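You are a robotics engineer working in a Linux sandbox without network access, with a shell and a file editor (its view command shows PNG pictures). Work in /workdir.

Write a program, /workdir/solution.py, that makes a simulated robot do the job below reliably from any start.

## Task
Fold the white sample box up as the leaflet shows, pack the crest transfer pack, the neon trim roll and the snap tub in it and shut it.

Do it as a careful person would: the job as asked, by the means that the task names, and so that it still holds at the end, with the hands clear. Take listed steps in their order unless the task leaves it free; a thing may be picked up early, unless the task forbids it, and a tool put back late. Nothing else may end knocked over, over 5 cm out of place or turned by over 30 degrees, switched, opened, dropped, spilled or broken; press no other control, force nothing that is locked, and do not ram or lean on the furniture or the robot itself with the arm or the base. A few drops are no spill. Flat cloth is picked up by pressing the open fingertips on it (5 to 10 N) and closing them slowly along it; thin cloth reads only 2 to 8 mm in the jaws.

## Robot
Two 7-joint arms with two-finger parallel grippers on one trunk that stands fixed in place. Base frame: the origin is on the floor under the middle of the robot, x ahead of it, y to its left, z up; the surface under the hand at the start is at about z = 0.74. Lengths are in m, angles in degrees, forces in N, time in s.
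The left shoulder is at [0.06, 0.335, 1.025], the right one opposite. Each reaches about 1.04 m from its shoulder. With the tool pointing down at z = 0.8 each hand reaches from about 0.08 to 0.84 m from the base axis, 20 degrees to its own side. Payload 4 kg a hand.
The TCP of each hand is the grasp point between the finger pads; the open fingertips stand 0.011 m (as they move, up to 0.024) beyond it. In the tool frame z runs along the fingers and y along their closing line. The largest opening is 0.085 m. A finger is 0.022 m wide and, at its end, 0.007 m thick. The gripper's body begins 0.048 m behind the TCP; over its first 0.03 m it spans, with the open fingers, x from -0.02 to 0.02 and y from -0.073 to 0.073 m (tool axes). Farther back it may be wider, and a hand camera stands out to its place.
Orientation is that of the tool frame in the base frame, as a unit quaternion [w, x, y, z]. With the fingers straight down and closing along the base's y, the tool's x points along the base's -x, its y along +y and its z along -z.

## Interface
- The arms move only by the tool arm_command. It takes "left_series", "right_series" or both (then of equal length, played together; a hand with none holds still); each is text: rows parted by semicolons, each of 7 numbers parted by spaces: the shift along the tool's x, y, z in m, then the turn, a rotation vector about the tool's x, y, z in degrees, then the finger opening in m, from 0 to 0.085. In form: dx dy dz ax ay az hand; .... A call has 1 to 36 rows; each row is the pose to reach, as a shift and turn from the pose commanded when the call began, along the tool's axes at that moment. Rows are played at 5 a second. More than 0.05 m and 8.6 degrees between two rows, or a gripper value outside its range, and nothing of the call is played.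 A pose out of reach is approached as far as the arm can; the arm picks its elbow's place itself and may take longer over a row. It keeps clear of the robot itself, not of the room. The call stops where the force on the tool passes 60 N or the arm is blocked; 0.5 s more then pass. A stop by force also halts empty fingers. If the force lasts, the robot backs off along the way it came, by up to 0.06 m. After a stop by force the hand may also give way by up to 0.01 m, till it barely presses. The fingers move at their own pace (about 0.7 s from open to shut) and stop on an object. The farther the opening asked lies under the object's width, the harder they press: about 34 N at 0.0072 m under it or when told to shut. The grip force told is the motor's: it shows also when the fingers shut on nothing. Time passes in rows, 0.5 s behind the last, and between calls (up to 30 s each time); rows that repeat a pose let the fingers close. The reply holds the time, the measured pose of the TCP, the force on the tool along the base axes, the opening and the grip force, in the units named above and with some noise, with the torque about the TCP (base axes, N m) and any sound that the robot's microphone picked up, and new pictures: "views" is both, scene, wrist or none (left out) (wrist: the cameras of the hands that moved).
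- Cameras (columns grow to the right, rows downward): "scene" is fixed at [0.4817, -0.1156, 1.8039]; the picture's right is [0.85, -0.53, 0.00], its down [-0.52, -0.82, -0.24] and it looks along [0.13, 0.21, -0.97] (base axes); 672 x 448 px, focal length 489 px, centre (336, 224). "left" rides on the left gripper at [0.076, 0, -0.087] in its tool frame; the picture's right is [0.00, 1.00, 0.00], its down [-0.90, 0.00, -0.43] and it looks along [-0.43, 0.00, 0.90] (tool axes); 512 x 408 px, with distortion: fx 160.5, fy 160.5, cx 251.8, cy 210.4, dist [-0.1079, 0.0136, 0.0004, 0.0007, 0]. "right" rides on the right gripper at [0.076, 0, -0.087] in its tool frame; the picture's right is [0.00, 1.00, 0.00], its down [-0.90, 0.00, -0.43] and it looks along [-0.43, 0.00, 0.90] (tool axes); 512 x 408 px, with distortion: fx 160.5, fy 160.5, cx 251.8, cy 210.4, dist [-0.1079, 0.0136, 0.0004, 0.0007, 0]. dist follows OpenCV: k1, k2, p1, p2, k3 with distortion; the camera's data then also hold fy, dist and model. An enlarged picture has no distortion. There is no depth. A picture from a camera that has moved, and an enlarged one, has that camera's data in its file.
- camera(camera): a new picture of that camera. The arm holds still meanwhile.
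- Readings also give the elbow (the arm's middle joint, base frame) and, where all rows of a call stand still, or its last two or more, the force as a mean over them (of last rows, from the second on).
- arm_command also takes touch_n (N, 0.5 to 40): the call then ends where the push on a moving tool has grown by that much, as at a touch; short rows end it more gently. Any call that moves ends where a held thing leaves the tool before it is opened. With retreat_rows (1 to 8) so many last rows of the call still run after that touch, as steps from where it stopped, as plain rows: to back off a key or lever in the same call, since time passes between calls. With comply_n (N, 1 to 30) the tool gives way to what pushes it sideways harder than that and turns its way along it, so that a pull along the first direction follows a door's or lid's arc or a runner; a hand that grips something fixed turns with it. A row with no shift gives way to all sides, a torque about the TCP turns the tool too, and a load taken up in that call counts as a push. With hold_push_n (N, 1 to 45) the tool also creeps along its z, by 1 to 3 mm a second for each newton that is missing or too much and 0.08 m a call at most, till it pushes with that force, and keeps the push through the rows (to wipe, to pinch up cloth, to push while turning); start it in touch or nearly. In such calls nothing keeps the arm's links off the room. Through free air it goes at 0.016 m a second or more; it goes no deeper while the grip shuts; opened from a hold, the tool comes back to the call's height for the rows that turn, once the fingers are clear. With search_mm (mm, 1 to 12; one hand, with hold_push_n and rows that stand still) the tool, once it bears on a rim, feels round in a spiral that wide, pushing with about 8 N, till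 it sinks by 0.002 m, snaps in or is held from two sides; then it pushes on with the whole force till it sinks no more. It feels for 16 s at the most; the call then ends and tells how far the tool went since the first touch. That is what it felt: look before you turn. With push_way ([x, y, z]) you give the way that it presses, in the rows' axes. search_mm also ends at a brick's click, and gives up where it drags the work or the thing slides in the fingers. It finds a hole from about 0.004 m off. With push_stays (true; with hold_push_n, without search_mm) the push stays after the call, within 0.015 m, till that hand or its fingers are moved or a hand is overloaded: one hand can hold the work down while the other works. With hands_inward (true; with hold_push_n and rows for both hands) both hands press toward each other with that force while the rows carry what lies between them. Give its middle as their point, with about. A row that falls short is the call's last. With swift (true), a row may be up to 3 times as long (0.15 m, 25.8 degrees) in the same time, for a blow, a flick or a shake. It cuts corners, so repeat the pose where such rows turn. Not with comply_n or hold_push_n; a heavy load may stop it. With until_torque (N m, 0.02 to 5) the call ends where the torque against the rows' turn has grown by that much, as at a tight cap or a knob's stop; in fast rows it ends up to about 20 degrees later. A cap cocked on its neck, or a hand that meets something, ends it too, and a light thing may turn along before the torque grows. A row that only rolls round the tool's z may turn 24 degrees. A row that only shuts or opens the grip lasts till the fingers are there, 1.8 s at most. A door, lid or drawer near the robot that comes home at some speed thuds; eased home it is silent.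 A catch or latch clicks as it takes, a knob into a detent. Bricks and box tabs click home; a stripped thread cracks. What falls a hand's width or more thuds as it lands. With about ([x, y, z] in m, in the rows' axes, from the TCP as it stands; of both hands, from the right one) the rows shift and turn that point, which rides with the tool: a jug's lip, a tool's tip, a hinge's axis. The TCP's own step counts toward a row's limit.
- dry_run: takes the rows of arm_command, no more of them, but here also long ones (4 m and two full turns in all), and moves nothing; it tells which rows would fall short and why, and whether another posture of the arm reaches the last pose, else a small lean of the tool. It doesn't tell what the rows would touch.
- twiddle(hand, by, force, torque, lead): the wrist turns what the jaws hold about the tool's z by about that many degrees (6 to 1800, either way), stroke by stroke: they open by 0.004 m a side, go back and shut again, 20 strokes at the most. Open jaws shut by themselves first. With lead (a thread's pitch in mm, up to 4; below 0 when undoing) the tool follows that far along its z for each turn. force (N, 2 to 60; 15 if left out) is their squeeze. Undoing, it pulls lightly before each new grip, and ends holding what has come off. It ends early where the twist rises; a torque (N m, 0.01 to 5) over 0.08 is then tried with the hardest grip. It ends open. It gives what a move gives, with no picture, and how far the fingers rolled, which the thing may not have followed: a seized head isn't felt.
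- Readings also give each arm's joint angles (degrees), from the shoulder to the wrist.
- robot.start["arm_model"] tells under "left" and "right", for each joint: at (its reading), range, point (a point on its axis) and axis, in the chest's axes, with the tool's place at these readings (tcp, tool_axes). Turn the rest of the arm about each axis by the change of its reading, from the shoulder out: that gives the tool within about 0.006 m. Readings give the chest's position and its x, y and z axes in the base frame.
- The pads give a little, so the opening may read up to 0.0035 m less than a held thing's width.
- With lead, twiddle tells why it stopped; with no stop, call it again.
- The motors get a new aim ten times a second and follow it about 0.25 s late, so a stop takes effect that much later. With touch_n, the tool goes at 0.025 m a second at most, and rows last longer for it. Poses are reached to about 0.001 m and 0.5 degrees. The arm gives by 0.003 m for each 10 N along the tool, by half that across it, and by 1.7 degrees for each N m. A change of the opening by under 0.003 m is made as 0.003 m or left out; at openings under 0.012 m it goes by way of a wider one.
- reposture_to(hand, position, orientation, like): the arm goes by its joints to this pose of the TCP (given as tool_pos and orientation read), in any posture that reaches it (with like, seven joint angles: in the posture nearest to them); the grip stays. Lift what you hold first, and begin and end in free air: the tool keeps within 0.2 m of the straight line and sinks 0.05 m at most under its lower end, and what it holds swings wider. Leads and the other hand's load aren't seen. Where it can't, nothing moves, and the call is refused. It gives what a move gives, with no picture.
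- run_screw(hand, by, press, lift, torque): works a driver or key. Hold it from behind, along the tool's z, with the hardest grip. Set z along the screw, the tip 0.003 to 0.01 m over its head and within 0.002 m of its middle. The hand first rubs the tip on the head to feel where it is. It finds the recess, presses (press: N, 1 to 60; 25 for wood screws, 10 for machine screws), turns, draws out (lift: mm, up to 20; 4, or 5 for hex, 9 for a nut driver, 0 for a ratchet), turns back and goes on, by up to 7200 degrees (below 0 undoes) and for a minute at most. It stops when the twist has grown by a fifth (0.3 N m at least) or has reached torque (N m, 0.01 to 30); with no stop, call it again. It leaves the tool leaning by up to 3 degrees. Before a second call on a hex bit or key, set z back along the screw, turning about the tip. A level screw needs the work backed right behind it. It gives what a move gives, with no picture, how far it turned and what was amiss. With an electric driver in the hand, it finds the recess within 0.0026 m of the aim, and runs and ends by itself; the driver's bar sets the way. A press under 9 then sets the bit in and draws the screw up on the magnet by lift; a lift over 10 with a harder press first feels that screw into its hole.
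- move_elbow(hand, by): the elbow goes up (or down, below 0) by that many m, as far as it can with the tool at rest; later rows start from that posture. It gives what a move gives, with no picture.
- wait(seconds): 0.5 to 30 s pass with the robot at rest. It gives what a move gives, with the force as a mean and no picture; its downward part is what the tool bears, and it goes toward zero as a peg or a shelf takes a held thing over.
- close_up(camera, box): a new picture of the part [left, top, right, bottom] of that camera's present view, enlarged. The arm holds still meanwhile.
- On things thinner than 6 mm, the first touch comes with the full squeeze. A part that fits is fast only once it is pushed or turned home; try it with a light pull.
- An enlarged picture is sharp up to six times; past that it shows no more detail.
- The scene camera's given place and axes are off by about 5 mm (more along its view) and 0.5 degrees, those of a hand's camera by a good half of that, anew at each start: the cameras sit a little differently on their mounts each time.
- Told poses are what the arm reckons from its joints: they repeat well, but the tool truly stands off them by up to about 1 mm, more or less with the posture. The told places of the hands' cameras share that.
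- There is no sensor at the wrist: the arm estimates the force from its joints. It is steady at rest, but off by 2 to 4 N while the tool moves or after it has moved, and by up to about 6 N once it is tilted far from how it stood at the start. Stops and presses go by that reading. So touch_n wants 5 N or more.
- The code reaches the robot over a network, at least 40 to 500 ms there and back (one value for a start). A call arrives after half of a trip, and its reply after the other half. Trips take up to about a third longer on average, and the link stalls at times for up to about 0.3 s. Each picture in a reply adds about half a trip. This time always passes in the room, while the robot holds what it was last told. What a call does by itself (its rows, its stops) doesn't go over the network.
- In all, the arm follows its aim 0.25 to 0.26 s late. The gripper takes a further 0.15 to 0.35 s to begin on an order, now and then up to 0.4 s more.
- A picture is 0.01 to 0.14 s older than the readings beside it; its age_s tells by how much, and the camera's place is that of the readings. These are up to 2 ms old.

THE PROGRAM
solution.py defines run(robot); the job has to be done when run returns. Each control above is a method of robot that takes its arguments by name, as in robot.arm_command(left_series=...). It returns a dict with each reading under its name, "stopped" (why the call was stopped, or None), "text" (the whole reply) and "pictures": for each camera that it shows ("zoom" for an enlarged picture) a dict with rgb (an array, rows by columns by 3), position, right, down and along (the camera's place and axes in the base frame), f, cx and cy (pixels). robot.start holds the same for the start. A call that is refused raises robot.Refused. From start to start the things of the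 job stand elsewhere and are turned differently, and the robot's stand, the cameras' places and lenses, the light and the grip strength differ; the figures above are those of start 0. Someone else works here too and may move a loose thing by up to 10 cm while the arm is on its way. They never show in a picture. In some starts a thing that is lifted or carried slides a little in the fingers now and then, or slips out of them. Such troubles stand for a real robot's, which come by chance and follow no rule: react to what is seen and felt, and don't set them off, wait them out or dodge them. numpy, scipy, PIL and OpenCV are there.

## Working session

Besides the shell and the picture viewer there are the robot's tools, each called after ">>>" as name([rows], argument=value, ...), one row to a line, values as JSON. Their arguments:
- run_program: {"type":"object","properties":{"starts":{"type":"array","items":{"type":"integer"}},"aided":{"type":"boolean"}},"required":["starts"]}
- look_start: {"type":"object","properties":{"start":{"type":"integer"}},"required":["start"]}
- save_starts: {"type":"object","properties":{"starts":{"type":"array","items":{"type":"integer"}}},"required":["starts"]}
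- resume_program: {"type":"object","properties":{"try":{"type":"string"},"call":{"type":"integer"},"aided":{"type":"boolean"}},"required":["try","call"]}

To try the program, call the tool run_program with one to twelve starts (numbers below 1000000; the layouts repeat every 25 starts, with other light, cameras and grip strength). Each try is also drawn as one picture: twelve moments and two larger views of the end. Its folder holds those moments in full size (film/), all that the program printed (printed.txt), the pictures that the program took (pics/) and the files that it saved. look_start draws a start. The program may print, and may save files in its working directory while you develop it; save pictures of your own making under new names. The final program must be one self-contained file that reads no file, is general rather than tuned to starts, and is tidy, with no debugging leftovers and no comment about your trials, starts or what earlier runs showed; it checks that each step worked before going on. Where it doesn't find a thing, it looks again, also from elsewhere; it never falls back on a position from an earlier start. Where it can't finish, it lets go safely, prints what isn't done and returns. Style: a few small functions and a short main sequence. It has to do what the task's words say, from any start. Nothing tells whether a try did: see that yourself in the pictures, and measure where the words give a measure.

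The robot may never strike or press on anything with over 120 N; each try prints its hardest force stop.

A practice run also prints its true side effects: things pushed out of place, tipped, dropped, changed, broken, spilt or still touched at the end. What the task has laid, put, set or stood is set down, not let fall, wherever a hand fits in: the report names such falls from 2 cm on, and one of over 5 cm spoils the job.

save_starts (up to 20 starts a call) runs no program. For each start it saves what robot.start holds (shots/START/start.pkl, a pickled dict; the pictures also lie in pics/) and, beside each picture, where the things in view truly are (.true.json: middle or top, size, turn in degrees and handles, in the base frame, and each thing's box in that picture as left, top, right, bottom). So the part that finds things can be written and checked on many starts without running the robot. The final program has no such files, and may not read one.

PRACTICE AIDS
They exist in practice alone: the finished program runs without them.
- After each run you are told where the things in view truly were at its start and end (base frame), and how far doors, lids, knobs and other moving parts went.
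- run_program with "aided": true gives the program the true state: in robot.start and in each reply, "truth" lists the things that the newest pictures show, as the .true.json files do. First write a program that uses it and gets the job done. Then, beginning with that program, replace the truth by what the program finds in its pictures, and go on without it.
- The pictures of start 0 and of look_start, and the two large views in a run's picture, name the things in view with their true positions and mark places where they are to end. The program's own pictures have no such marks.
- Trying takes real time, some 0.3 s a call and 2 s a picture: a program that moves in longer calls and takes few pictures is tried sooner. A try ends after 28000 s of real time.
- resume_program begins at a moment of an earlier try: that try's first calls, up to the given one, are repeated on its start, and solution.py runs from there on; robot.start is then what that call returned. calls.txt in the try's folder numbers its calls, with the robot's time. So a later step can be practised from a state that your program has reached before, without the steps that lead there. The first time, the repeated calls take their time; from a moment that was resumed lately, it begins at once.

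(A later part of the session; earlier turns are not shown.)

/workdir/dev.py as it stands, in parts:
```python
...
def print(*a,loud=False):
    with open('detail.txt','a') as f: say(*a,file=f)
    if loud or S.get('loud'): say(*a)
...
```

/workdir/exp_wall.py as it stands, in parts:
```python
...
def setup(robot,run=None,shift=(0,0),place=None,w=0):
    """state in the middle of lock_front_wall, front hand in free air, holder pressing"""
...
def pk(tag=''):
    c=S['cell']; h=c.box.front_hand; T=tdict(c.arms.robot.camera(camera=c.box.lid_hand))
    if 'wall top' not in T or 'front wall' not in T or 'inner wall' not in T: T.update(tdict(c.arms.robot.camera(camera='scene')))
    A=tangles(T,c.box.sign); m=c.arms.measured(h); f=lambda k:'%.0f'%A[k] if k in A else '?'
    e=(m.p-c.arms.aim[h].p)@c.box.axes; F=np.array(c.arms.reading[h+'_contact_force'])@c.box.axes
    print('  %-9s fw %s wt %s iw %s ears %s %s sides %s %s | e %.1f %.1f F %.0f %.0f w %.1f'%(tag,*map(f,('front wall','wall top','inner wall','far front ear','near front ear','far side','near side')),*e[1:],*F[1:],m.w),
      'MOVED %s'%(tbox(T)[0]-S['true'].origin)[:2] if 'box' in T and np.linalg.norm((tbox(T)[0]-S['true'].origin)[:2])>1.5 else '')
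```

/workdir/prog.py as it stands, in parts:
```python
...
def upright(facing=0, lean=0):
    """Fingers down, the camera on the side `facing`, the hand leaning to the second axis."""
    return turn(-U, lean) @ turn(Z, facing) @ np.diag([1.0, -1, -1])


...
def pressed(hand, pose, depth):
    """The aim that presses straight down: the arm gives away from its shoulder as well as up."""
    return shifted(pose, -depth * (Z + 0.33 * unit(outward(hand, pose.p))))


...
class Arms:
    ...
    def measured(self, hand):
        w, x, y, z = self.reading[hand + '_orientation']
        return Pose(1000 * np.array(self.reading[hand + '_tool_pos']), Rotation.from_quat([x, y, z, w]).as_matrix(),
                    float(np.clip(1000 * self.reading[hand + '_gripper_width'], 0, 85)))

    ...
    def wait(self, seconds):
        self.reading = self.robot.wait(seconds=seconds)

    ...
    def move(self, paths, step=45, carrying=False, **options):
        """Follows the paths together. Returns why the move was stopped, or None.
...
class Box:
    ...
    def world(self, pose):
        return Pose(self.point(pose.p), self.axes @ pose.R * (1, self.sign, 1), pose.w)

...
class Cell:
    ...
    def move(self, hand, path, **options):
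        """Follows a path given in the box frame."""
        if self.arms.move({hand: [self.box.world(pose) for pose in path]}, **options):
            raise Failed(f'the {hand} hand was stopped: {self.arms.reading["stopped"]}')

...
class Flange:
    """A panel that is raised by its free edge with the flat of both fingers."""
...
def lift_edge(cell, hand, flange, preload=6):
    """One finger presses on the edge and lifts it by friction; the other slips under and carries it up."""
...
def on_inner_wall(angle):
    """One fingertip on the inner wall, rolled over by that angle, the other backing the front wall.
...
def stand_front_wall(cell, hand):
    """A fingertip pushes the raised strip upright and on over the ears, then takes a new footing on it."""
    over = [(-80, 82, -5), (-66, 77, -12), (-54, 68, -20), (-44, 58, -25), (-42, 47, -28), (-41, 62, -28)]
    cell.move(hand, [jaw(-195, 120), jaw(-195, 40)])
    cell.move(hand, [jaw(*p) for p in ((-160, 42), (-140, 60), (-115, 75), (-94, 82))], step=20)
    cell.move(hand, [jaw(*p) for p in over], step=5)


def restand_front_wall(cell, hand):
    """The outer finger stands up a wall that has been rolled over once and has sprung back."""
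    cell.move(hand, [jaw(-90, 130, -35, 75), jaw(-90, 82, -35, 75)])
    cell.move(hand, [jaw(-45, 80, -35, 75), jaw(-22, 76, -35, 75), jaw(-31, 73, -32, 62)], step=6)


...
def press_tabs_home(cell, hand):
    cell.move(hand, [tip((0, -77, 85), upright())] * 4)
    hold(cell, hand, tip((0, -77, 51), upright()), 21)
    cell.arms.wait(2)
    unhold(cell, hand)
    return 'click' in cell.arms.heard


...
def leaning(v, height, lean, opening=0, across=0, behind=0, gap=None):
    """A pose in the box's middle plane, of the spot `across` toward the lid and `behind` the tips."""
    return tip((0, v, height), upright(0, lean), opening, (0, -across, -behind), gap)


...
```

>>> resume_program(try="runs/047_start10", call=142, aided=true)

```text
start 10: the program ran to its end; ended at 371 s after 19 calls; force stops 0; side effects: sample box is still touched; sample box front is still touched; sample box inner is still touched; picture: runs/056_start10/film.png
truly, at the start (base frame, m): white sample box middle [0.619, 0.033, 0.741], turned 32.0 degrees; crest transfer pack middle [0.704, 0.32, 0.751], turned -79.0 degrees; white sample box inside top [0.618, 0.034, 0.743], turned 32.0 degrees; neon trim roll middle [0.689, -0.322, 0.752], turned 8.0 degrees; snap tub middle [0.715, -0.228, 0.755], turned 155.0 degrees; white sample box back wall middle [0.563, 0.122, 0.741], turned to -0.0 degrees (shut 90.0, open 0.0); white sample box lid middle [0.509, 0.208, 0.741], turned to -0.0 degrees (shut 90.0, open 0.0); white sample box left back ear middle [0.469, 0.063, 0.741], turned to 0.0 degrees (shut 90.0, open 0.0); white sample box left lid wing middle [0.422, 0.157, 0.741], turned to 0.0 degrees (shut 90.0, open 0.0); white sample box right back ear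 middle [0.656, 0.181, 0.741], turned to 0.0 degrees (shut 90.0, open 0.0); white sample box left front ear middle [0.582, -0.117, 0.741], turned to -0.0 degrees (shut 90.0, open 0.0); white sample box right lid wing middle [0.593, 0.264, 0.741], turned to 0.0 degrees (shut 90.0, open 0.0); white sample box left side middle [0.525, -0.026, 0.741], turned to 0.0 degrees (shut 90.0, open 0.0); white sample box lid flap middle [0.458, 0.289, 0.741], turned to 0.0 degrees (shut 90.0, open 0.0); white sample box right side middle [0.713, 0.092, 0.741], turned to -0.0 degrees (shut 90.0, open 0.0); white sample box wall top middle [0.69, -0.08, 0.741], turned to -0.0 degrees (shut 90.0, open 0.0)
truly, at the end (base frame, m): white sample box middle [0.558, -0.043, 0.741], turned 0.0 degrees; crest transfer pack middle [0.704, 0.32, 0.751], turned -79.0 degrees; white sample box inside top [0.558, -0.041, 0.743], turned 0.0 degrees; neon trim roll middle [0.689, -0.322, 0.752], turned 8.0 degrees; snap tub middle [0.715, -0.228, 0.755], turned 155.0 degrees; white sample box inner wall middle [0.558, -0.118, 0.768], turned to 110.3 degrees (shut 90.0, open 0.0); white sample box front wall middle [0.558, -0.124, 0.766], turned to 90.1 degrees (shut 90.0, open 0.0); white sample box wall top middle [0.558, -0.121, 0.791], turned to 69.8 degrees (shut 90.0, open 0.0); white sample box back wall middle [0.558, 0.063, 0.741], turned to 0.0 degrees (shut 90.0, open 0.0); white sample box right front ear middle [0.616, -0.121, 0.766], turned to 89.7 degrees (shut 90.0, open 0.0); white sample box right back ear middle [0.618, 0.036, 0.766], turned to 88.6 degrees (shut 90.0, open 0.0); white sample box left back ear middle [0.498, 0.036, 0.766], turned to 88.8 degrees (shut 90.0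, open 0.0); white sample box right side middle [0.645, -0.043, 0.766], turned to 88.3 degrees (shut 90.0, open 0.0); white sample box left side middle [0.471, -0.043, 0.766], turned to 88.3 degrees (shut 90.0, open 0.0); white sample box lid middle [0.558, 0.163, 0.742], turned to -0.0 degrees (shut 90.0, open 0.0); white sample box right lid wing middle [0.659, 0.166, 0.742], turned to 0.0 degrees (shut 90.0, open 0.0)
truly, parts that move: white sample box back wall turns from 90 (shut) to 0 (open) degrees: -0 at the start, -0 to -0 on the way, 0 at the end; white sample box lid turns from 90 (shut) to 0 (open) degrees: -0 at the start, -0 to -0 on the way, -0 at the end; white sample box left back ear turns from 90 (shut) to 0 (open) degrees: 0 at the start, 0 to 88.8 on the way, 88.8 at the end; white sample box left lid wing turns from 90 (shut) to 0 (open) degrees: 0 at the start, 0 to 0 on the way, 0 at the end; white sample box right back ear turns from 90 (shut) to 0 (open) degrees: 0 at the start, 0 to 88.7 on the way, 88.6 at the end; white sample box left front ear turns from 90 (shut) to 0 (open) degrees: -0 at the start, -0 to 104 on the way, 89.7 at the end; white sample box right lid wing turns from 90 (shut) to 0 (open) degrees: 0 at the start, 0 to 0 on the way, 0 at the end; white sample box left side turns from 90 (shut) to 0 (open) degrees: 0 at the start, 0 to 88.3 on the way, 88.3 at the end
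  start     fw 91 wt 49 iw 21 ears 99 102 sides 84 85 | e 0.0 0.0 F -5 0 w 52.0 
  footing   fw 91 wt 56 iw 23 ears 101 104 sides 84 85 | e -0.9 1.5 F -5 4 w 52.4 
  a=96      fw 91 wt 57 iw 38 ears 100 102 sides 84 85 | e 1.1 3.1 F -3 7 w 55.5 
  a=108     fw 91 wt 56 iw 55 ears 95 98 sides 85 86 | e 0.8 1.9 F -2 3 w 52.8 
   t=362.0 [] stopped in row 4 (right hand): the held thing left the tool; the comma 
  a=120     fw 88 wt 65 iw 58 ears 91 92 sides 86 86 | e -0.3 0.3 F -1 1 w 47.6 
  a=132     fw 87 wt 72 iw 62 ears 89 90 sides 87 87 | e -0.1 -0.2 F -2 0 w 42.0 
  a=144     fw 88 wt 75 iw 69 ears 89 89 sides 88 88 | e 0.3 0.8 F -1 1 w 35.6 
  a=156     fw 88 wt 80 iw 75 ears 90 90 sides 88 88 | e -0.3 -0.8 F -1 0 w 29.6 
  squeezed  fw 90 wt 70 iw 110 ears 90 90 sides 88 88 | e -4.0 -0.3 F -6 1 w 9.2
```

```bash
cd /workdir; cat >> exp_wall.py <<'E'
def go(c,path,tags=None,**o):
    for i,p in enumerate(path):
        c.move(c.box.front_hand,p if isinstance(p,list) else [p],**o); pk(str(tags[i]) if tags else '')
def precrease(c,h,slow=True):
    def at(v,z,lean=0): return leaning(v,z,lean,across=6.5)
    c.move(h,[at(-190,120),at(-190,40)])
    c.move(h,[at(*p) for p in ((-153,42),(-133,60,-8),(-108,72,-16),(-85,74,-20))],step=20); pk('upright')
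    A=(75,60,45,30,15,0)
    path=[at(*((-78.6,51,0)+24*way(a))[:2],-a/4) for a in A]
    if slow: go(c,path,A,step=4)
    else: c.move(h,path,step=4)
    c.arms.move({h:[pressed(h,c.box.world(path[-1]),14)]*2},step=4); pk('pressed')
    c.arms.wait(7); pk('held')
    c.move(h,[path[-1],at(-70,75),at(-100,100),at(-150,120)],step=15); pk('free')
def stand(c,h,slow=True):
    c.move(h,[jaw(-150,120,-28),jaw(-150,64,-28)])
    P_=[(-100,64),(-80,64),(-60,64),(-40,62),(-39,72),(-36.5,58)]
    path=[jaw(*p,-28) for p in P_]
    if slow: go(c,path,P_,step=6)
    else: c.move(h,path,step=6); pk('stood')
def roll(c,h,slow=True):
    A=np.linspace(90,156,12)
    if slow:
        for k in range(0,12,3): c.move(h,[on_inner_wall(a) for a in A[k:k+3]],step=2); pk('a=%.0f'%A[k+2])
    else: c.move(h,[on_inner_wall(a) for a in A]+[on_inner_wall(156)]*2,step=2); pk('rolled')
    for v, height, lean, gap in ((-66, 6, 0, 17), (-70, 8, -4, 13), (-73, 10, -2, 10)):
        c.move(h, [jaw(v, height, lean, 0, gap)] * 8); pk('squeezed')
        if c.arms.measured(h).w < 12: break
        c.arms.wait(6)
    c.move(h, [jaw(-66, 7, 0, 24)] * 5 + [jaw(-66, 85, 0, 24)], step=15); pk('open')
E
cat > solution.py <<'E'
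import sys; sys.path.insert(0,'/workdir')
from exp_wall import *
def run(robot):
    c=setup(robot,'047_start10',place=(558.6,-42.2,-0.2)); h=c.box.front_hand; pk('start')
    precrease(c,h); stand(c,h); roll(c,h)
E
```

```text
(no output)
```

>>> resume_program(try="runs/047_start10", call=137, aided=true)

```text
start 10: the program ran to its end; ended at 407 s after 52 calls; force stops 0; side effects: sample box is still touched; picture: runs/057_start10/film.png
truly, at the start (base frame, m): white sample box middle [0.619, 0.033, 0.741], turned 32.0 degrees; crest transfer pack middle [0.704, 0.32, 0.751], turned -79.0 degrees; white sample box inside top [0.618, 0.034, 0.743], turned 32.0 degrees; neon trim roll middle [0.689, -0.322, 0.752], turned 8.0 degrees; snap tub middle [0.715, -0.228, 0.755], turned 155.0 degrees; white sample box back wall middle [0.563, 0.122, 0.741], turned to -0.0 degrees (shut 90.0, open 0.0); white sample box lid middle [0.509, 0.208, 0.741], turned to -0.0 degrees (shut 90.0, open 0.0); white sample box left back ear middle [0.469, 0.063, 0.741], turned to 0.0 degrees (shut 90.0, open 0.0); white sample box left lid wing middle [0.422, 0.157, 0.741], turned to 0.0 degrees (shut 90.0, open 0.0); white sample box right back ear middle [0.656, 0.181, 0.741], turned to 0.0 degrees (shut 90.0, open 0.0); white sample box left front ear middle [0.582, -0.117, 0.741], turned to -0.0 degrees (shut 90.0, open 0.0); white sample box right lid wing middle [0.593, 0.264, 0.741], turned to 0.0 degrees (shut 90.0, open 0.0); white sample box left side middle [0.525, -0.026, 0.741], turned to 0.0 degrees (shut 90.0, open 0.0); white sample box lid flap middle [0.458, 0.289, 0.741], turned to 0.0 degrees (shut 90.0, open 0.0); white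 sample box right side middle [0.713, 0.092, 0.741], turned to -0.0 degrees (shut 90.0, open 0.0); white sample box wall top middle [0.69, -0.08, 0.741], turned to -0.0 degrees (shut 90.0, open 0.0)
truly, at the end (base frame, m): white sample box middle [0.558, -0.043, 0.741], turned 0.0 degrees; crest transfer pack middle [0.704, 0.32, 0.751], turned -79.0 degrees; white sample box inside top [0.558, -0.041, 0.743], turned 0.0 degrees; neon trim roll middle [0.689, -0.322, 0.752], turned 8.0 degrees; snap tub middle [0.715, -0.228, 0.755], turned 155.0 degrees; white sample box back wall middle [0.558, 0.063, 0.741], turned to 0.0 degrees (shut 90.0, open 0.0); white sample box wall top middle [0.558, -0.121, 0.79], turned to 75.4 degrees (shut 90.0, open 0.0); white sample box right back ear middle [0.618, 0.036, 0.766], turned to 88.6 degrees (shut 90.0, open 0.0); white sample box left back ear middle [0.498, 0.036, 0.766], turned to 88.8 degrees (shut 90.0, open 0.0); white sample box inner wall middle [0.558, -0.117, 0.768], turned to 103.5 degrees (shut 90.0, open 0.0); white sample box front wall middle [0.558, -0.125, 0.766], turned to 89.6 degrees (shut 90.0, open 0.0); white sample box right front ear middle [0.616, -0.121, 0.766], turned to 89.6 degrees (shut 90.0, open 0.0); white sample box right side middle [0.645, -0.043, 0.766], turned to 88.5 degrees (shut 90.0, open 0.0); white sample box left side middle [0.471, -0.043, 0.766], turned to 88.5 degrees (shut 90.0, open 0.0); white sample box lid middle [0.558, 0.164, 0.742], turned to -0.0 degrees (shut 90.0, open 0.0); white sample box right lid wing middle [0.659, 0.167, 0.742], turned to 0.0 degrees (shut 90.0, open 0.0)
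truly, parts that move: white sample box back wall turns from 90 (shut) to 0 (open) degrees: -0 at the start, -0 to -0 on the way, 0 at the end; white sample box lid turns from 90 (shut) to 0 (open) degrees: -0 at the start, -0 to -0 on the way, -0 at the end; white sample box left back ear turns from 90 (shut) to 0 (open) degrees: 0 at the start, 0 to 88.8 on the way, 88.8 at the end; white sample box left lid wing turns from 90 (shut) to 0 (open) degrees: 0 at the start, 0 to 0 on the way, 0 at the end; white sample box right back ear turns from 90 (shut) to 0 (open) degrees: 0 at the start, 0 to 88.7 on the way, 88.6 at the end; white sample box left front ear turns from 90 (shut) to 0 (open) degrees: -0 at the start, -0 to 119 on the way, 89.6 at the end; white sample box right lid wing turns from 90 (shut) to 0 (open) degrees: 0 at the start, 0 to 0 on the way, 0 at the end; white sample box left side turns from 90 (shut) to 0 (open) degrees: 0 at the start, 0 to 90.3 on the way, 88.5 at the end
  start     fw ? wt 14 iw 1 ears 90 94 sides 81 85 | e 0.0 0.0 F -2 -2 w 0.0 
  upright   fw 79 wt 21 iw 5 ears 90 94 sides 81 85 | e -0.1 1.1 F -3 -1 w 0.0 
  75        fw 89 wt 21 iw 5 ears 90 93 sides 81 85 | e -0.3 0.2 F -3 -0 w 0.0 
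  60        fw 91 wt 24 iw 6 ears 93 97 sides 81 85 | e -1.3 1.3 F -4 -0 w 0.0 
  45        fw 92 wt 31 iw 9 ears 101 112 sides 81 85 | e -1.1 2.4 F -7 2 w 0.0 
  30        fw 92 wt 42 iw 10 ears 104 119 sides 81 84 | e -0.5 3.2 F -5 5 w 0.0 
  15        fw 92 wt 55 iw 10 ears 104 118 sides 81 84 | e 0.6 4.0 F -3 6 w 0.0 
  0         fw 92 wt 60 iw 13 ears 106 115 sides 82 84 | e 0.8 7.2 F -5 13 w 0.0 
  pressed   fw 92 wt 59 iw 27 ears 106 110 sides 83 84 | e 3.1 17.8 F -4 26 w 0.0 
  held      fw 91 wt 74 iw 23 ears 107 110 sides 88 88 | e 3.3 14.0 F -3 19 w 0.0 
  free      fw 52 wt 40 iw 12 ears 90 94 sides 86 88 | e 0.1 -0.4 F -2 -0 w 0.0 
  (-100, 64) fw 62 wt 45 iw 12 ears 90 94 sides 86 88 | e 0.1 -0.1 F -1 0 w 50.0 
  (-80, 64) fw 78 wt 49 iw 13 ears 90 94 sides 86 88 | e 0.5 -0.2 F -4 -1 w 50.0 
  (-60, 64) fw 91 wt 50 iw 13 ears 93 94 sides 86 88 | e 0.5 -0.2 F -4 -1 w 50.0 
  (-40, 62) fw 91 wt 60 iw 17 ears 94 94 sides 86 88 | e 0.8 -0.4 F -1 1 w 50.0 
  (-39, 72) fw 90 wt 52 iw 16 ears 91 94 sides 86 88 | e 0.2 -0.5 F -4 -1 w 50.0 
  (-36.5, 58) fw 91 wt 62 iw 18 ears 94 94 sides 86 88 | e -0.7 1.3 F -5 3 w 51.2 
  a=102     fw 90 wt 79 iw 24 ears 94 93 sides 88 88 | e 0.5 0.5 F -1 2 w 52.4 
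  a=120     fw 90 wt 93 iw 24 ears 92 92 sides 90 90 | e 0.7 0.8 F -1 1 w 48.0 
  a=138     fw 90 wt 98 iw 37 ears 92 92 sides 90 90 | e 0.5 0.7 F -1 3 w 38.8 
  a=156     fw 90 wt 98 iw 56 ears 91 91 sides 90 90 | e 0.4 0.8 F -2 4 w 30.0 
  squeezed  fw 89 wt 79 iw 89 ears 90 90 sides 88 88 | e 0.5 1.6 F -2 3 w 19.2 
  squeezed  fw 90 wt 72 iw 108 ears 90 90 sides 88 88 | e -0.9 -0.3 F -1 1 w 10.4 
  open      fw 90 wt 75 iw 104 ears 90 90 sides 88 88 | e 1.0 0.3 F -1 -2 w 24.4
```

```bash
cd /workdir; cat >> exp_wall.py <<'E'
def nudge(c,h):
    for side in (1,-1):
        c.move(h,[tip((side*u,-35,z),upright()) for u,z in ((122,90),(122,35),(108,35),(101,35),(96,35),(96,35),(96,35))]); pk('nudged')
        c.move(h,[tip((side*u,-35,z),upright()) for u,z in ((104,35),(115,38),(115,90))]); pk('free')
def lift(c,h):
    lift_edge(c,h,Flange((0,-81.6),-V,101.4,-90),5); c.move(h,[tip((0,-205,110),upright(-90),40)]); pk('lifted')
def stand0(c,h):
    stand_front_wall(c,h); pk('stood')
    c.move(h, [jaw(-39, 70, -28), jaw(-36.5, 58, -28)], step=5); pk('footing')
def roll2(c,h,slow=True):
    A=np.linspace(90,156,12)
    if slow:
        for k in range(0,12,3): c.move(h,[on_inner_wall(a) for a in A[k:k+3]],step=2); pk('a=%.0f'%A[k+2])
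    else: c.move(h,[on_inner_wall(a) for a in A]+[on_inner_wall(156)]*2,step=2); pk('rolled')
    c.move(h,[jaw(-66,6,0,0,17)]*4+[jaw(v,7,0,0,10) for v in (-72,-74,-74,-74,-74)]); pk('squeezed')
    for v in (-78,-80,-80):
        if c.arms.measured(h).w < 12: break
        c.move(h,[jaw(v,9,-2,0,10)]*8); pk('squeezed')
    c.move(h, [jaw(-66, 7, 0, 24)] * 5 + [jaw(-66, 85, 0, 24)], step=15); pk('open')
E
cat > solution.py <<'E'
import sys; sys.path.insert(0,'/workdir')
from exp_wall import *
def run(robot):
    c=setup(robot,'047_start10',place=(558.6,-42.2,-0.2)); h=c.box.front_hand; pk('start')
    nudge(c,h); lift(c,h); stand0(c,h); roll2(c,h)
E
```

```text
(no output)
```

>>> resume_program(try="runs/047_start10", call=129, aided=true)

```text
start 10: the program ran to its end; ended at 379 s after 36 calls; force stops 0; side effects: sample box is still touched; picture: runs/058_start10/film.png
truly, at the start (base frame, m): white sample box middle [0.619, 0.033, 0.741], turned 32.0 degrees; crest transfer pack middle [0.704, 0.32, 0.751], turned -79.0 degrees; white sample box inside top [0.618, 0.034, 0.743], turned 32.0 degrees; neon trim roll middle [0.689, -0.322, 0.752], turned 8.0 degrees; snap tub middle [0.715, -0.228, 0.755], turned 155.0 degrees; white sample box back wall middle [0.563, 0.122, 0.741], turned to -0.0 degrees (shut 90.0, open 0.0); white sample box lid middle [0.509, 0.208, 0.741], turned to -0.0 degrees (shut 90.0, open 0.0); white sample box left back ear middle [0.469, 0.063, 0.741], turned to 0.0 degrees (shut 90.0, open 0.0); white sample box left lid wing middle [0.422, 0.157, 0.741], turned to 0.0 degrees (shut 90.0, open 0.0); white sample box right back ear middle [0.656, 0.181, 0.741], turned to 0.0 degrees (shut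 90.0, open 0.0); white sample box left front ear middle [0.582, -0.117, 0.741], turned to -0.0 degrees (shut 90.0, open 0.0); white sample box right lid wing middle [0.593, 0.264, 0.741], turned to 0.0 degrees (shut 90.0, open 0.0); white sample box left side middle [0.525, -0.026, 0.741], turned to 0.0 degrees (shut 90.0, open 0.0); white sample box lid flap middle [0.458, 0.289, 0.741], turned to 0.0 degrees (shut 90.0, open 0.0); white sample box right side middle [0.713, 0.092, 0.741], turned to -0.0 degrees (shut 90.0, open 0.0); white sample box wall top middle [0.69, -0.08, 0.741], turned to -0.0 degrees (shut 90.0, open 0.0)
truly, at the end (base frame, m): white sample box middle [0.558, -0.043, 0.741], turned 0.0 degrees; crest transfer pack middle [0.704, 0.32, 0.751], turned -79.0 degrees; white sample box inside top [0.558, -0.041, 0.743], turned 0.0 degrees; neon trim roll middle [0.689, -0.322, 0.752], turned 8.0 degrees; snap tub middle [0.715, -0.228, 0.755], turned 155.0 degrees; white sample box back wall middle [0.558, 0.063, 0.741], turned to 0.0 degrees (shut 90.0, open 0.0); white sample box right back ear middle [0.619, 0.036, 0.767], turned to 88.6 degrees (shut 90.0, open 0.0); white sample box left back ear middle [0.497, 0.036, 0.767], turned to 88.8 degrees (shut 90.0, open 0.0); white sample box right front ear middle [0.617, -0.121, 0.768], turned to 89.6 degrees (shut 90.0, open 0.0); white sample box left front ear middle [0.5, -0.119, 0.767], turned to 93.4 degrees (shut 90.0, open 0.0); white sample box front wall middle [0.558, -0.149, 0.742], turned to 0.5 degrees (shut 90.0, open 0.0); white sample box right side middle [0.646, -0.043, 0.766], turned to 85.8 degrees (shut 90.0, open 0.0); white sample box left side middle [0.47, -0.043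, 0.766], turned to 87.7 degrees (shut 90.0, open 0.0); white sample box wall top middle [0.558, -0.176, 0.742], turned to 2.5 degrees (shut 90.0, open 0.0); white sample box inner wall middle [0.558, -0.203, 0.743], turned to -1.5 degrees (shut 90.0, open 0.0); white sample box lid middle [0.558, 0.163, 0.741], turned to -0.0 degrees (shut 90.0, open 0.0)
truly, parts that move: white sample box back wall turns from 90 (shut) to 0 (open) degrees: -0 at the start, -0 to -0 on the way, 0 at the end; white sample box lid turns from 90 (shut) to 0 (open) degrees: -0 at the start, -0 to -0 on the way, -0 at the end; white sample box left back ear turns from 90 (shut) to 0 (open) degrees: 0 at the start, 0 to 88.8 on the way, 88.8 at the end; white sample box left lid wing turns from 90 (shut) to 0 (open) degrees: 0 at the start, 0 to 0 on the way, 0 at the end; white sample box right back ear turns from 90 (shut) to 0 (open) degrees: 0 at the start, 0 to 88.7 on the way, 88.6 at the end; white sample box left front ear turns from 90 (shut) to 0 (open) degrees: -0 at the start, -0 to 93.5 on the way, 93.4 at the end; white sample box right lid wing turns from 90 (shut) to 0 (open) degrees: 0 at the start, 0 to 0 on the way, 0 at the end; white sample box left side turns from 90 (shut) to 0 (open) degrees: 0 at the start, 0 to 92 on the way, 87.7 at the end
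  start     fw 0 wt 1 iw 0 ears 90 94 sides 81 85 | e 0.0 0.0 F -1 1 w 0.0 
  nudged    fw 0 wt 1 iw 0 ears 90 94 sides 92 85 | e -0.2 0.6 F 0 0 w 0.0 
  free      fw 0 wt ? iw ? ears 90 94 sides 86 85 | e 1.0 -0.2 F -2 -1 w 0.0 
  nudged    fw 0 wt 1 iw 0 ears 90 94 sides 86 92 | e 0.6 -0.9 F -1 1 w 0.0 
  free      fw 0 wt ? iw ? ears 90 94 sides 86 88 | e 0.7 0.1 F -2 -0 w 0.0 
  lifted    fw 0 wt 2 iw -2 ears 90 93 sides 86 88 | e 0.3 0.4 F -1 0 w 39.6 
  stood     fw 0 wt 2 iw -2 ears 90 93 sides 86 88 | e 0.9 0.7 F -0 -1 w 49.6 
  footing   fw 0 wt 2 iw -2 ears 90 93 sides 86 88 | e 0.7 -0.6 F -2 -2 w 49.6 
  a=102     fw 0 wt 2 iw -2 ears 90 93 sides 86 88 | e 0.9 0.2 F -2 -1 w 53.6 
  a=120     fw 0 wt 2 iw -2 ears 90 93 sides 86 88 | e 0.4 -0.3 F -1 -1 w 46.4 
  a=138     fw 0 wt 2 iw -2 ears 90 93 sides 86 88 | e 0.7 0.6 F -3 -1 w 38.8 
  a=156     fw 0 wt 2 iw -2 ears 90 93 sides 86 88 | e -0.3 -0.3 F -2 -0 w 28.4 
  squeezed  fw 0 wt 2 iw -2 ears 90 93 sides 86 88 | e 0.7 0.1 F -1 -0 w 0.0 
  open      fw 0 wt 2 iw -2 ears 90 93 sides 86 88 | e 0.5 0.6 F -2 -2 w 24.0
```

```bash
cd /workdir && for r in 047_start1 047_start2 047_start3 047_start8 047_start10 047_start15 046_start19; do echo $r $(grep -E "lift_edge|stand_front|crease|sweep_ear|tuck_flap|pull_lid" runs/$r/trace.txt | sed -E "s/.*\['([a-z_]+)'\].*/\1/" | uniq -c | awk '{printf "%s%s ",substr($2,1,2),$1}'); done; grep lift_edge runs/058_start10/trace.txt; awk -F'[= ]' '$2>319 && $2<340' runs/047_start10/trace.txt | cut -c1-200
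```

```text
047_start1 li3 cr2 li3 cr2 li3 cr2 sw8 li8 st3 li3 cr2 li3 cr2 li3 cr2 pu3 tu24
047_start2 li3 cr2 li3 cr2 sw8 li4 st3 li3 cr2 li3 cr2 li3 cr2 pu3 tu24
047_start3 li3 cr2 li3 cr2 li3 cr2 sw8 li4 st3 li3 cr2 li3 cr2 li3 cr2 pu3 tu24
047_start8 li3 cr2 li3 cr2 sw8 li8 st3 li3 cr2 li3 cr2 li3 cr2 pu3 tu8
047_start10 li3 cr2 li3 cr2 li3 cr2 li3 cr2 sw8 li4 st3 re4
047_start15 li3 cr2 li3 cr2 sw8 li4 st3 li3 cr2 li3 cr2 li3 cr2 pu3 tu25
046_start19 li3 cr2 li3 cr2 sw8 li4 st3 li3 cr2 li3 cr2 li3 cr2 pu3 tu8
t=334.8 ['lift_edge'] l e[ 5.6 -3.6 20. ] F[-2.3 -0.4 34.2] w0.0 | r e[0.6 0.7 5.2] F[-3.4 -1.2 10.6] w40.8  
t=337.1 ['lift_edge'] l e[ 5.6 -3.6 20. ] F[-2.3 -0.4 34. ] w0.0 | r e[ 3.3 -4.2  6.9] F[ 0.4 -9.2 13.4] w35.2  
t=345.0 ['lift_edge'] l e[ 5.7 -3.1 20. ] F[-2.8  0.6 34.9] w0.0  
t=349.5 ['lift_edge'] l e[ 5.7 -3.1 20. ] F[-3.   0.5 35.2] w0.0  
t=319.2 ['look_down'] l e[ 6.7 -3.6 20.6] F[-2.7  0.1 34.4] w0.0  
t=324.1 ['lift_edge'] l e[ 6.7 -3.6 20.6] F[-2.5 -0.2 34.5] w0.0 | r e[0.9 0.7 5.5] F[-1.3 -1.1 10.6] w40.4  
t=325.7 ['lift_edge'] l e[ 6.7 -3.6 20.6] F[-2.4  0.1 34.4] w0.0 | r e[ 3.3 -5.2  6.2] F[ 0.4 -8.5 10.5] w40.4  
t=333.7 ['lift_edge'] l e[ 6.7 -3.1 20.6] F[-2.9  0.9 34.8] w0.0 | r e[ 1.5 -2.8  0.3] F[ 2.  -5.1  1.1] w40.0  
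t=338.1 ['lift_edge'] l e[ 6.7 -3.1 20.6] F[-3.1  1.2 34.9] w0.0  
t=339.2 ['lock_front_wall'] l e[ 6.7 -3.1 20.6] F[-3.   0.9 35.1] w0.0  
```

```bash
cd /workdir && for r in 047_start1 047_start3 047_start8 047_start10; do echo $r; sed -n '/== fold_sides/,/== fold_ears/p;/== lock_front/,/== fold_lid/p' runs/$r/detail.txt | grep seen | cut -c1-110; grep lift_edge runs/$r/trace.txt | grep "| r" | sed -E 's/.*(t=[0-9.]+).*\| r/\1/' | head -20; done
```

```text
047_start1
   seen t=100 r n=138 553.7,-53.7,-0.3 err -0.3,0.3,-0.3 
   seen t=129 r n=138 552.1,-54.2,-1.2 err 0.1,-0.2,-0.2 *fs 5/5
   seen t=157 r n=116 551.1,-53.9,-1.5 err 0.1,0.1,0.5 *fs 85/85
   seen t=184 r n=98 553.5,-53.9,-0.8 err -0.5,0.1,0.2 *ns 88/88
   seen t=272 r n=110 553.1,-52.0,0.1 err 0.1,0.0,0.1 
   seen t=294 r n=110 553.1,-50.2,-0.2 err 0.1,0.8,-0.2 wt 0/10
   seen t=317 r n=95 552.7,-50.9,-0.4 err -0.3,0.1,-0.4 wt 0/12
t=102.7 e[0.1 0.9 4.6] F[-3.5  0.5  8.7] w40.0  
t=104.3 e[5.1 0.2 5.8] F[4.9 1.6 6.6] w40.0  
t=131.9 e[1.1 0.4 4.7] F[-1.7  0.5  7.6] w40.0  
t=133.5 e[5.3 0.9 5.7] F[6.5 1.9 6.7] w40.0  
t=161.3 e[-4.4  0.2  0. ] F[-9.6 -0.2  2.4] w39.6  
t=276.1 e[ 1.  -0.1  4.6] F[-2.2 -0.9 10.2] w40.4  
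t=277.7 e[ 2.5 -4.7  5.4] F[ 0.7 -6.4 11.7] w40.4  
t=285.5 e[ 0.8 -3.3  0.3] F[ 1.2 -3.1  2.8] w40.0  
t=298.8 e[0.6 0.6 4.5] F[-2.7 -0.5 11.6] w40.4  
t=300.3 e[ 3.  -4.   5.6] F[-0.1 -5.7 12.2] w40.4  
t=362.2 e[ 6.   5.  21.9] F[-2.5 -0.8 28.3] w0.0  
t=363.8 e[ 6.   5.  21.9] F[-2.6 -0.9 28.5] w0.0  
t=391.5 e[ 5.4  5.4 21.8] F[-3.6 -1.9 29.2] w0.0  
t=417.7 e[ 6.5  5.1 21.5] F[-1.2 -0.6 28.3] w0.0  
t=419.3 e[ 6.5  5.1 21.5] F[-1.2 -0.9 28.5] w0.0  
047_start3
   seen t=105 r n=137 558.4,-53.4,-0.6 err -0.6,0.6,0.4 
   seen t=134 r n=144 556.0,-53.4,-1.5 err 0.0,0.6,0.5 *fs 7/7
   seen t=164 r n=118 556.1,-53.4,-1.7 err 0.1,0.6,0.3 *fs 85/85
   seen t=193 r n=101 558.0,-53.7,-1.2 err 0.0,0.3,-0.2 *ns 87/87
   seen t=288 r n=113 557.4,-51.5,-0.4 err -0.6,0.5,0.6 
   seen t=312 r n=89 556.7,-51.0,-1.0 err -0.3,1.0,0.0 wt 0/11
t=108.7 e[0.3 0.4 4.7] F[-0.6  0.   4.2] w40.3  
t=110.4 e[ 4.9 -0.2  5.9] F[7.2 1.3 3.3] w39.9  
t=138.1 e[ 0.6 -0.6  4.6] F[-1.2 -0.2  4.6] w39.9  
t=139.8 e[ 5.7 -0.3  5.9] F[7.9 2.7 3. ] w39.9  
t=169.0 e[-4.4  0.8  0.5] F[-7.2  0.5  0.8] w39.5  
t=293.0 e[1.6 0.5 4.7] F[-1.9  0.2  5.6] w40.3  
t=294.6 e[ 2.2 -4.7  5.7] F[ 0.3 -8.5  7.8] w40.3  
t=368.6 e[ 5.5  5.2 21.8] F[ 0.1  2.2 26.9] w0.0  
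t=370.3 e[ 5.5  5.2 21.8] F[ 0.   2.1 27.2] w0.0  
t=400.0 e[ 4.   5.7 21.7] F[-1.3  1.8 27.5] w0.0  
t=427.2 e[ 4.7  5.5 21.9] F[-0.7  2.9 27.2] w0.0  
t=428.9 e[ 4.7  5.5 21.9] F[-0.7  2.8 27.3] w0.0  
047_start8
   seen t=121 r n=141 554.7,-54.9,0.1 err -0.3,-0.9,0.1 
   seen t=150 r n=121 552.5,-55.0,-0.9 err -0.5,-0.0,0.1 *fs 84/84
   seen t=177 r n=97 554.4,-55.3,-0.6 err 0.4,-0.3,-0.6 *ns 87/87
   seen t=266 r n=123 553.3,-53.7,-0.0 err 0.3,-0.7,-0.0 
   seen t=288 r n=120 553.8,-52.1,-0.3 err 0.8,-0.1,-0.3 
   seen t=312 r n=109 553.0,-52.6,-0.6 err 0.0,-0.6,-0.6 wt 0/12
t=124.5 e[0.2 0.9 4.4] F[-2.6  0.3  4.7] w40.1  
t=126.1 e[4.6 0.3 5.3] F[5.4 1.4 2.3] w40.1  
t=153.8 e[-4.2 -0.1 -0.1] F[-5.3  1.7  1.3] w39.6  
t=269.8 e[0.2 0.8 4.2] F[-3.2  0.9  7.5] w40.8  
t=271.4 e[ 1.9 -4.1  5.2] F[-1.1 -4.5  7. ] w40.3  
t=292.5 e[0.  0.7 4.1] F[-1.4  0.2  6.6] w40.8  
t=294.1 e[ 1.8 -4.4  5.1] F[ 1.7 -6.5  7.7] w40.3  
t=375.3 e[ 5.4  6.2 21.6] F[-2.6  3.6 26.8] w0.0  
t=376.8 e[ 5.4  6.2 21.6] F[-2.9  3.4 27. ] w0.0  
t=403.8 e[ 4.7  6.4 21.4] F[-3.4  3.2 27.3] w0.0  
t=430.1 e[ 5.9  5.9 21.5] F[-2.4  3.3 26.6] w0.0  
t=431.7 e[ 5.9  5.9 21.5] F[-2.4  3.1 26.6] w0.0  
047_start10
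   seen t=108 r n=137 558.7,-45.1,0.3 err 0.7,0.9,0.3 
   seen t=138 r n=141 556.4,-45.1,-0.8 err 1.4,0.9,0.2 *fs 0/0
   seen t=168 r n=143 554.1,-45.4,-2.1 err 1.1,1.6,-0.1 *fs 4/4
   seen t=197 r n=116 553.8,-45.7,-2.5 err 0.8,1.3,0.5 *fs 85/85
   seen t=226 r n=104 557.1,-45.8,-1.5 err 1.1,0.2,0.5 *ns 87/87
   seen t=319 r n=126 559.3,-42.3,0.2 err 1.3,0.7,0.2 
   seen t=343 r n=104 558.6,-42.2,-0.2 err 0.6,0.8,-0.2 wt 0/14
   seen t=377 r n=113 558.1,-39.2,-0.0 err 0.1,1.8,-0.0 wt 51/37 iw 41/62
   seen t=408 r n=112 558.3,-38.9,-0.1 err 0.3,2.1,-0.1 wt 54/37 iw 41/67
   seen t=438 r n=93 558.9,-40.3,-0.0 err 0.9,0.7,-0.0 wt 56/37 iw 50/69
t=111.7 e[-0.5  0.8  5.6] F[-4.  -2.1  7.8] w40.0  
t=113.4 e[4.6 0.3 6.8] F[6.2 0.9 7.5] w40.4  
t=142.0 e[0.6 1.1 5.5] F[-0.2 -2.   7.1] w40.4  
t=143.7 e[5.4 0.5 6.7] F[ 6.7 -1.7  6.2] w40.4  
t=171.5 e[0.4 0.9 5.7] F[-3.  -3.1  9.1] w40.4  
t=173.2 e[ 6.6 -0.4  6.7] F[8.  0.6 6.3] w40.4  
t=202.2 e[-4.7  0.8  0.4] F[-8.7  0.3  2.2] w40.0  
t=324.1 e[0.9 0.7 5.5] F[-1.3 -1.1 10.6] w40.4  
t=325.7 e[ 3.3 -5.2  6.2] F[ 0.4 -8.5 10.5] w40.4  
t=333.7 e[ 1.5 -2.8  0.3] F[ 2.  -5.1  1.1] w40.0  
```

```bash
cd /workdir && cat >> exp_wall.py <<'E'
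def over_wall(angle,radius,inward=3):
    v,z,_=(-81.6,1.5,0)+radius*way(180-angle)+inward*way(90-angle)
    return leaning(v,z,angle-90)
def recrease(c,h):
    c.move(h,[leaning(-150,120,-38),over_wall(52,80),over_wall(52,60)])
    go(c,[over_wall(52,46),over_wall(65,45),over_wall(80,44),over_wall(93,43)],[52,65,80,93],step=4)
    c.arms.move({h:[pressed(h,c.box.world(tip((0,-76,52),upright())),22)]*2},step=5); pk('pressed')
    c.arms.wait(7); pk('held')
    c.move(h,[over_wall(90,46),over_wall(75,56),over_wall(60,75),leaning(-150,120,-38)],step=10); pk('free')
E
cat > solution.py <<'E'
import sys; sys.path.insert(0,'/workdir')
from exp_wall import *
def run(robot):
    c=setup(robot,'047_start10'); h=c.box.front_hand; pk('start')
    recrease(c,h); restand_front_wall(c,h); pk('stood'); c.move(h, [jaw(-39, 70, -28), jaw(-36.5, 58, -28)], step=5); roll2(c,h,False)
    c.arms.heard=''; print(press_tabs_home(c,h)); pk('end')
E
```

```text
(no output)
```

>>> resume_program(try="runs/047_start10", call=170, aided=true)

```text
start 10: the program ran to its end; ended at 463 s after 34 calls; force stops 0; side effects: sample box is still touched; picture: runs/059_start10/film.png
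truly, at the start (base frame, m): white sample box middle [0.619, 0.033, 0.741], turned 32.0 degrees; crest transfer pack middle [0.704, 0.32, 0.751], turned -79.0 degrees; white sample box inside top [0.618, 0.034, 0.743], turned 32.0 degrees; neon trim roll middle [0.689, -0.322, 0.752], turned 8.0 degrees; snap tub middle [0.715, -0.228, 0.755], turned 155.0 degrees; white sample box back wall middle [0.563, 0.122, 0.741], turned to -0.0 degrees (shut 90.0, open 0.0); white sample box lid middle [0.509, 0.208, 0.741], turned to -0.0 degrees (shut 90.0, open 0.0); white sample box left back ear middle [0.469, 0.063, 0.741], turned to 0.0 degrees (shut 90.0, open 0.0); white sample box left lid wing middle [0.422, 0.157, 0.741], turned to 0.0 degrees (shut 90.0, open 0.0); white sample box right back ear middle [0.656, 0.181, 0.741], turned to 0.0 degrees (shut 90.0, open 0.0); white sample box left front ear middle [0.582, -0.117, 0.741], turned to -0.0 degrees (shut 90.0, open 0.0); white sample box right lid wing middle [0.593, 0.264, 0.741], turned to 0.0 degrees (shut 90.0, open 0.0); white sample box left side middle [0.525, -0.026, 0.741], turned to 0.0 degrees (shut 90.0, open 0.0); white sample box lid flap middle [0.458, 0.289, 0.741], turned to 0.0 degrees (shut 90.0, open 0.0); white sample box right side middle [0.713, 0.092, 0.741], turned to -0.0 degrees (shut 90.0, open 0.0); white sample box wall top middle [0.69, -0.08, 0.741], turned to -0.0 degrees (shut 90.0, open 0.0)
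truly, at the end (base frame, m): white sample box middle [0.559, -0.041, 0.741], turned 0.0 degrees; crest transfer pack middle [0.704, 0.32, 0.751], turned -79.0 degrees; white sample box inside top [0.559, -0.039, 0.743], turned 0.0 degrees; neon trim roll middle [0.689, -0.322, 0.752], turned 8.0 degrees; snap tub middle [0.715, -0.228, 0.755], turned 155.0 degrees; white sample box back wall middle [0.559, 0.065, 0.742], turned to 0.0 degrees (shut 90.0, open 0.0); white sample box right back ear middle [0.619, 0.038, 0.766], turned to 88.6 degrees (shut 90.0, open 0.0); white sample box left back ear middle [0.499, 0.038, 0.766], turned to 88.7 degrees (shut 90.0, open 0.0); white sample box right side middle [0.646, -0.041, 0.766], turned to 88.3 degrees (shut 90.0, open 0.0); white sample box left side middle [0.472, -0.041, 0.766], turned to 88.7 degrees (shut 90.0, open 0.0); white sample box wall top middle [0.559, -0.12, 0.791], turned to 69.6 degrees (shut 90.0, open 0.0); white sample box lid middle [0.559, 0.165, 0.742], turned to -0.0 degrees (shut 90.0, open 0.0); white sample box inner wall middle [0.559, -0.116, 0.768], turned to 108.7 degrees (shut 90.0, open 0.0); white sample box front wall middle [0.559, -0.123, 0.766], turned to 89.8 degrees (shut 90.0, open 0.0); white sample box right front ear middle [0.617, -0.12, 0.766], turned to 89.6 degrees (shut 90.0, open 0.0); white sample box right lid wing middle [0.659, 0.168, 0.742], turned to 0.0 degrees (shut 90.0, open 0.0)
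truly, parts that move: white sample box back wall turns from 90 (shut) to 0 (open) degrees: -0 at the start, -0 to 0.1 on the way, 0 at the end; white sample box lid turns from 90 (shut) to 0 (open) degrees: -0 at the start, -0.1 to -0 on the way, -0 at the end; white sample box left back ear turns from 90 (shut) to 0 (open) degrees: 0 at the start, 0 to 88.8 on the way, 88.7 at the end; white sample box left lid wing turns from 90 (shut) to 0 (open) degrees: 0 at the start, 0 to 0 on the way, 0 at the end; white sample box right back ear turns from 90 (shut) to 0 (open) degrees: 0 at the start, 0 to 88.6 on the way, 88.6 at the end; white sample box left front ear turns from 90 (shut) to 0 (open) degrees: -0 at the start, -0 to 91.3 on the way, 89.6 at the end; white sample box right lid wing turns from 90 (shut) to 0 (open) degrees: 0 at the start, 0 to 0 on the way, 0 at the end; white sample box left side turns from 90 (shut) to 0 (open) degrees: 0 at the start, 0 to 90.1 on the way, 88.7 at the end
  start     fw 51 wt 37 iw 67 ears 90 90 sides 86 88 | e 0.0 0.0 F -1 0 w 0.0 
  52        fw 50 wt 51 iw 67 ears 90 90 sides 86 88 | e -3.9 5.2 F -10 10 w 0.0 
  65        fw 62 wt 54 iw 62 ears 103 90 sides 87 88 | e -3.2 6.5 F -8 12 w 0.0 
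  80        fw 80 wt 54 iw 58 ears 119 90 sides 92 88 | e 0.1 8.9 F -5 14 w 0.0 
  93        fw 91 wt 60 iw 61 ears 93 91 sides 87 88 | e 0.7 9.4 F -4 15 w 0.0 
  pressed   fw 91 wt 90 iw 61 ears 92 91 sides 89 89 | e 4.4 20.7 F -1 30 w 0.0 
  held      fw 90 wt 96 iw 61 ears 92 91 sides 90 90 | e 4.4 20.2 F -0 29 w 0.0 
  free      fw 52 wt 56 iw 60 ears 88 88 sides 86 88 | e 0.6 0.0 F -2 -2 w 0.0 
  stood     fw 86 wt 51 iw 60 ears 90 89 sides 86 88 | e -0.6 0.4 F -4 -2 w 62.4 
   t=446.5 [] stopped in row 23 (right hand): the held thing left the tool; the comm 
  rolled    fw 88 wt 63 iw 92 ears 89 89 sides 89 89 | e 0.0 0.2 F -3 -1 w 29.1 
  squeezed  fw 90 wt 70 iw 110 ears 90 90 sides 88 89 | e 1.2 -1.2 F 2 -0 w 9.2 
  open      fw 90 wt 70 iw 109 ears 90 90 sides 88 89 | e 0.3 1.1 F -1 -1 w 24.4 
False
  end       fw 90 wt 70 iw 109 ears 90 90 sides 88 89 | e -0.2 0.3 F -1 -1 w 0.0
```

```bash
cd /workdir; tail -12 runs/059_start10/trace.txt | cut -c1-220; for r in 047_start1 047_start2 047_start3 047_start8 047_start15 046_start19; do grep -A3 press_tabs runs/$r/trace.txt | grep hold | head -2| sed -E 's/^(t=[0-9.]+) .*\|/\1/' | cut -c1-150; done
```

```text
t=433.3 [] l e[ 5.8 -3.5 20. ] F[-0.2  1.4 37.4] w0.0  
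t=435.0 ['restand_front_wall'] l e[ 5.8 -3.6 20. ] F[-0.1  0.7 37.4] w0.0  
t=439.0 ['restand_front_wall'] l e[ 5.8 -3.6 20. ] F[ 0.   0.8 37.3] w0.0  
t=440.9 [] l e[ 5.8 -3.6 20. ] F[-0.3  1.  37.4] w0.0  
t=446.5 [] l e[ 6.  -3.4 21. ] F[-1.1 -0.7  2. ] w0.0 stopped in row 23 (right hand): the held thing left the tool; the commanded pose is now the measured one 
t=447.8 [] l e[ 5.8 -3.1 20.1] F[-1.5  1.3 36.3] w0.0  
t=450.6 [] l e[ 5.9 -3.3 20.1] F[-1.3  1.  36.5] w0.0  
t=453.7 [] l e[ 5.9 -3.4 20.1] F[-1.1  0.9 36.5] w0.0  
t=455.5 ['press_tabs_home'] l e[ 5.9 -3.4 20.1] F[-1.1  0.6 36. ] w0.0  
t=457.2 ['hold'] l e[ 6.  -3.4 20.1] F[-0.9  0.8 35.9] w0.0  
t=458.3 ['hold'] l e[ 5.9 -3.4 20.1] F[-0.3  0.2 35.3] w0.0 | r e[ 5.1  2.4 22.7] F[ 1.4 -2.5 33.9] w0.0  
t=462.2 ['unhold'] l e[ 6.  -3.4 20.1] F[-0.4  0.2 35.3] w0.0  
t=342.2 ['hold'] l e[ 6.6 -3.5 20.3] F[-0.4  2.1 35.2] w0.0  
t=343.2 r e[ 7.   2.7 19.9] F[-0.4 -0.1 31.5] w0.0  ['heard: click, click']
t=305.5 ['hold'] l e[ 5.9 -4.2 20.7] F[-1.3  1.1 36.2] w0.0  
t=306.7 r e[ 6.3  3.5 19.6] F[-0.2 -0.8 31.2] w0.0  ['heard: click, click']
t=346.8 ['hold'] l e[ 6.3 -3.3 20.4] F[ 0.4 -2.9 31.1] w0.0  
t=347.8 r e[ 6.2  3.5 19.9] F[ 1.6  1.3 30.3] w0.0  ['heard: click, click']
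t=355.9 ['hold'] l e[ 6.4 -3.5 20.8] F[-0.2 -0.1 35.7] w0.0  
t=356.9 r e[ 6.   4.1 19.7] F[ 0.   1.8 29.3] w0.0  ['heard: click, click']
t=363.6 ['hold'] l e[ 7.  -3.3 21. ] F[ 2.5  5.4 32. ] w0.0  
t=364.8 r e[ 6.   3.2 20. ] F[ 0.2  3.8 30. ] w0.0  ['heard: click, click']
t=320.0 ['hold'] r e[ 6.6  3.1 21. ] F[-1.2 -2.4 35.4] w0.0  
t=321.0 r e[ 6.6  3.1 21. ] F[-0.5 -2.1 34.9] w0.0  ['heard: click, click']
```

```bash
cd /workdir && tail -16 runs/059_start10/calls.txt | tr '\n' ';'; cat >> exp_wall.py <<'E'
def ease(c,h):
    c.move(h,[jaw(-79,8,0,0,10)]*2,step=3); pk('shifted')
    c.move(h,[jaw(-77,8,0,14)]*5); pk('eased')
    c.move(h,[jaw(-77,4,0,14)]*3,step=2); pk('down')
    c.move(h,[jaw(-72,4,0,14),jaw(-66,7,0,24),jaw(-66,7,0,24)],step=2); pk('off')
    c.move(h,[jaw(-66, 85, 0, 24)], step=15); pk('open')
E
cat > solution.py <<'E'
import sys; sys.path.insert(0,'/workdir')
from exp_wall import *
def run(robot):
    c=setup(robot,'047_start10'); h=c.box.front_hand; pk('start')
    ease(c,h)
    c.arms.heard=''; print(press_tabs_home(c,h)); pk('end')
E
```

```text
189 439.0 s arm_command;190 439.2 s camera;191 440.9 s arm_command;192 446.5 s arm_command;193 447.8 s arm_command;194 448.0 s camera;195 450.6 s arm_command;196 450.7 s camera;197 453.7 s arm_command;198 453.9 s camera;199 455.5 s arm_command;200 457.2 s arm_command;201 458.3 s arm_command;202 460.9 s wait;203 462.2 s arm_command;204 462.4 s camera;
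```

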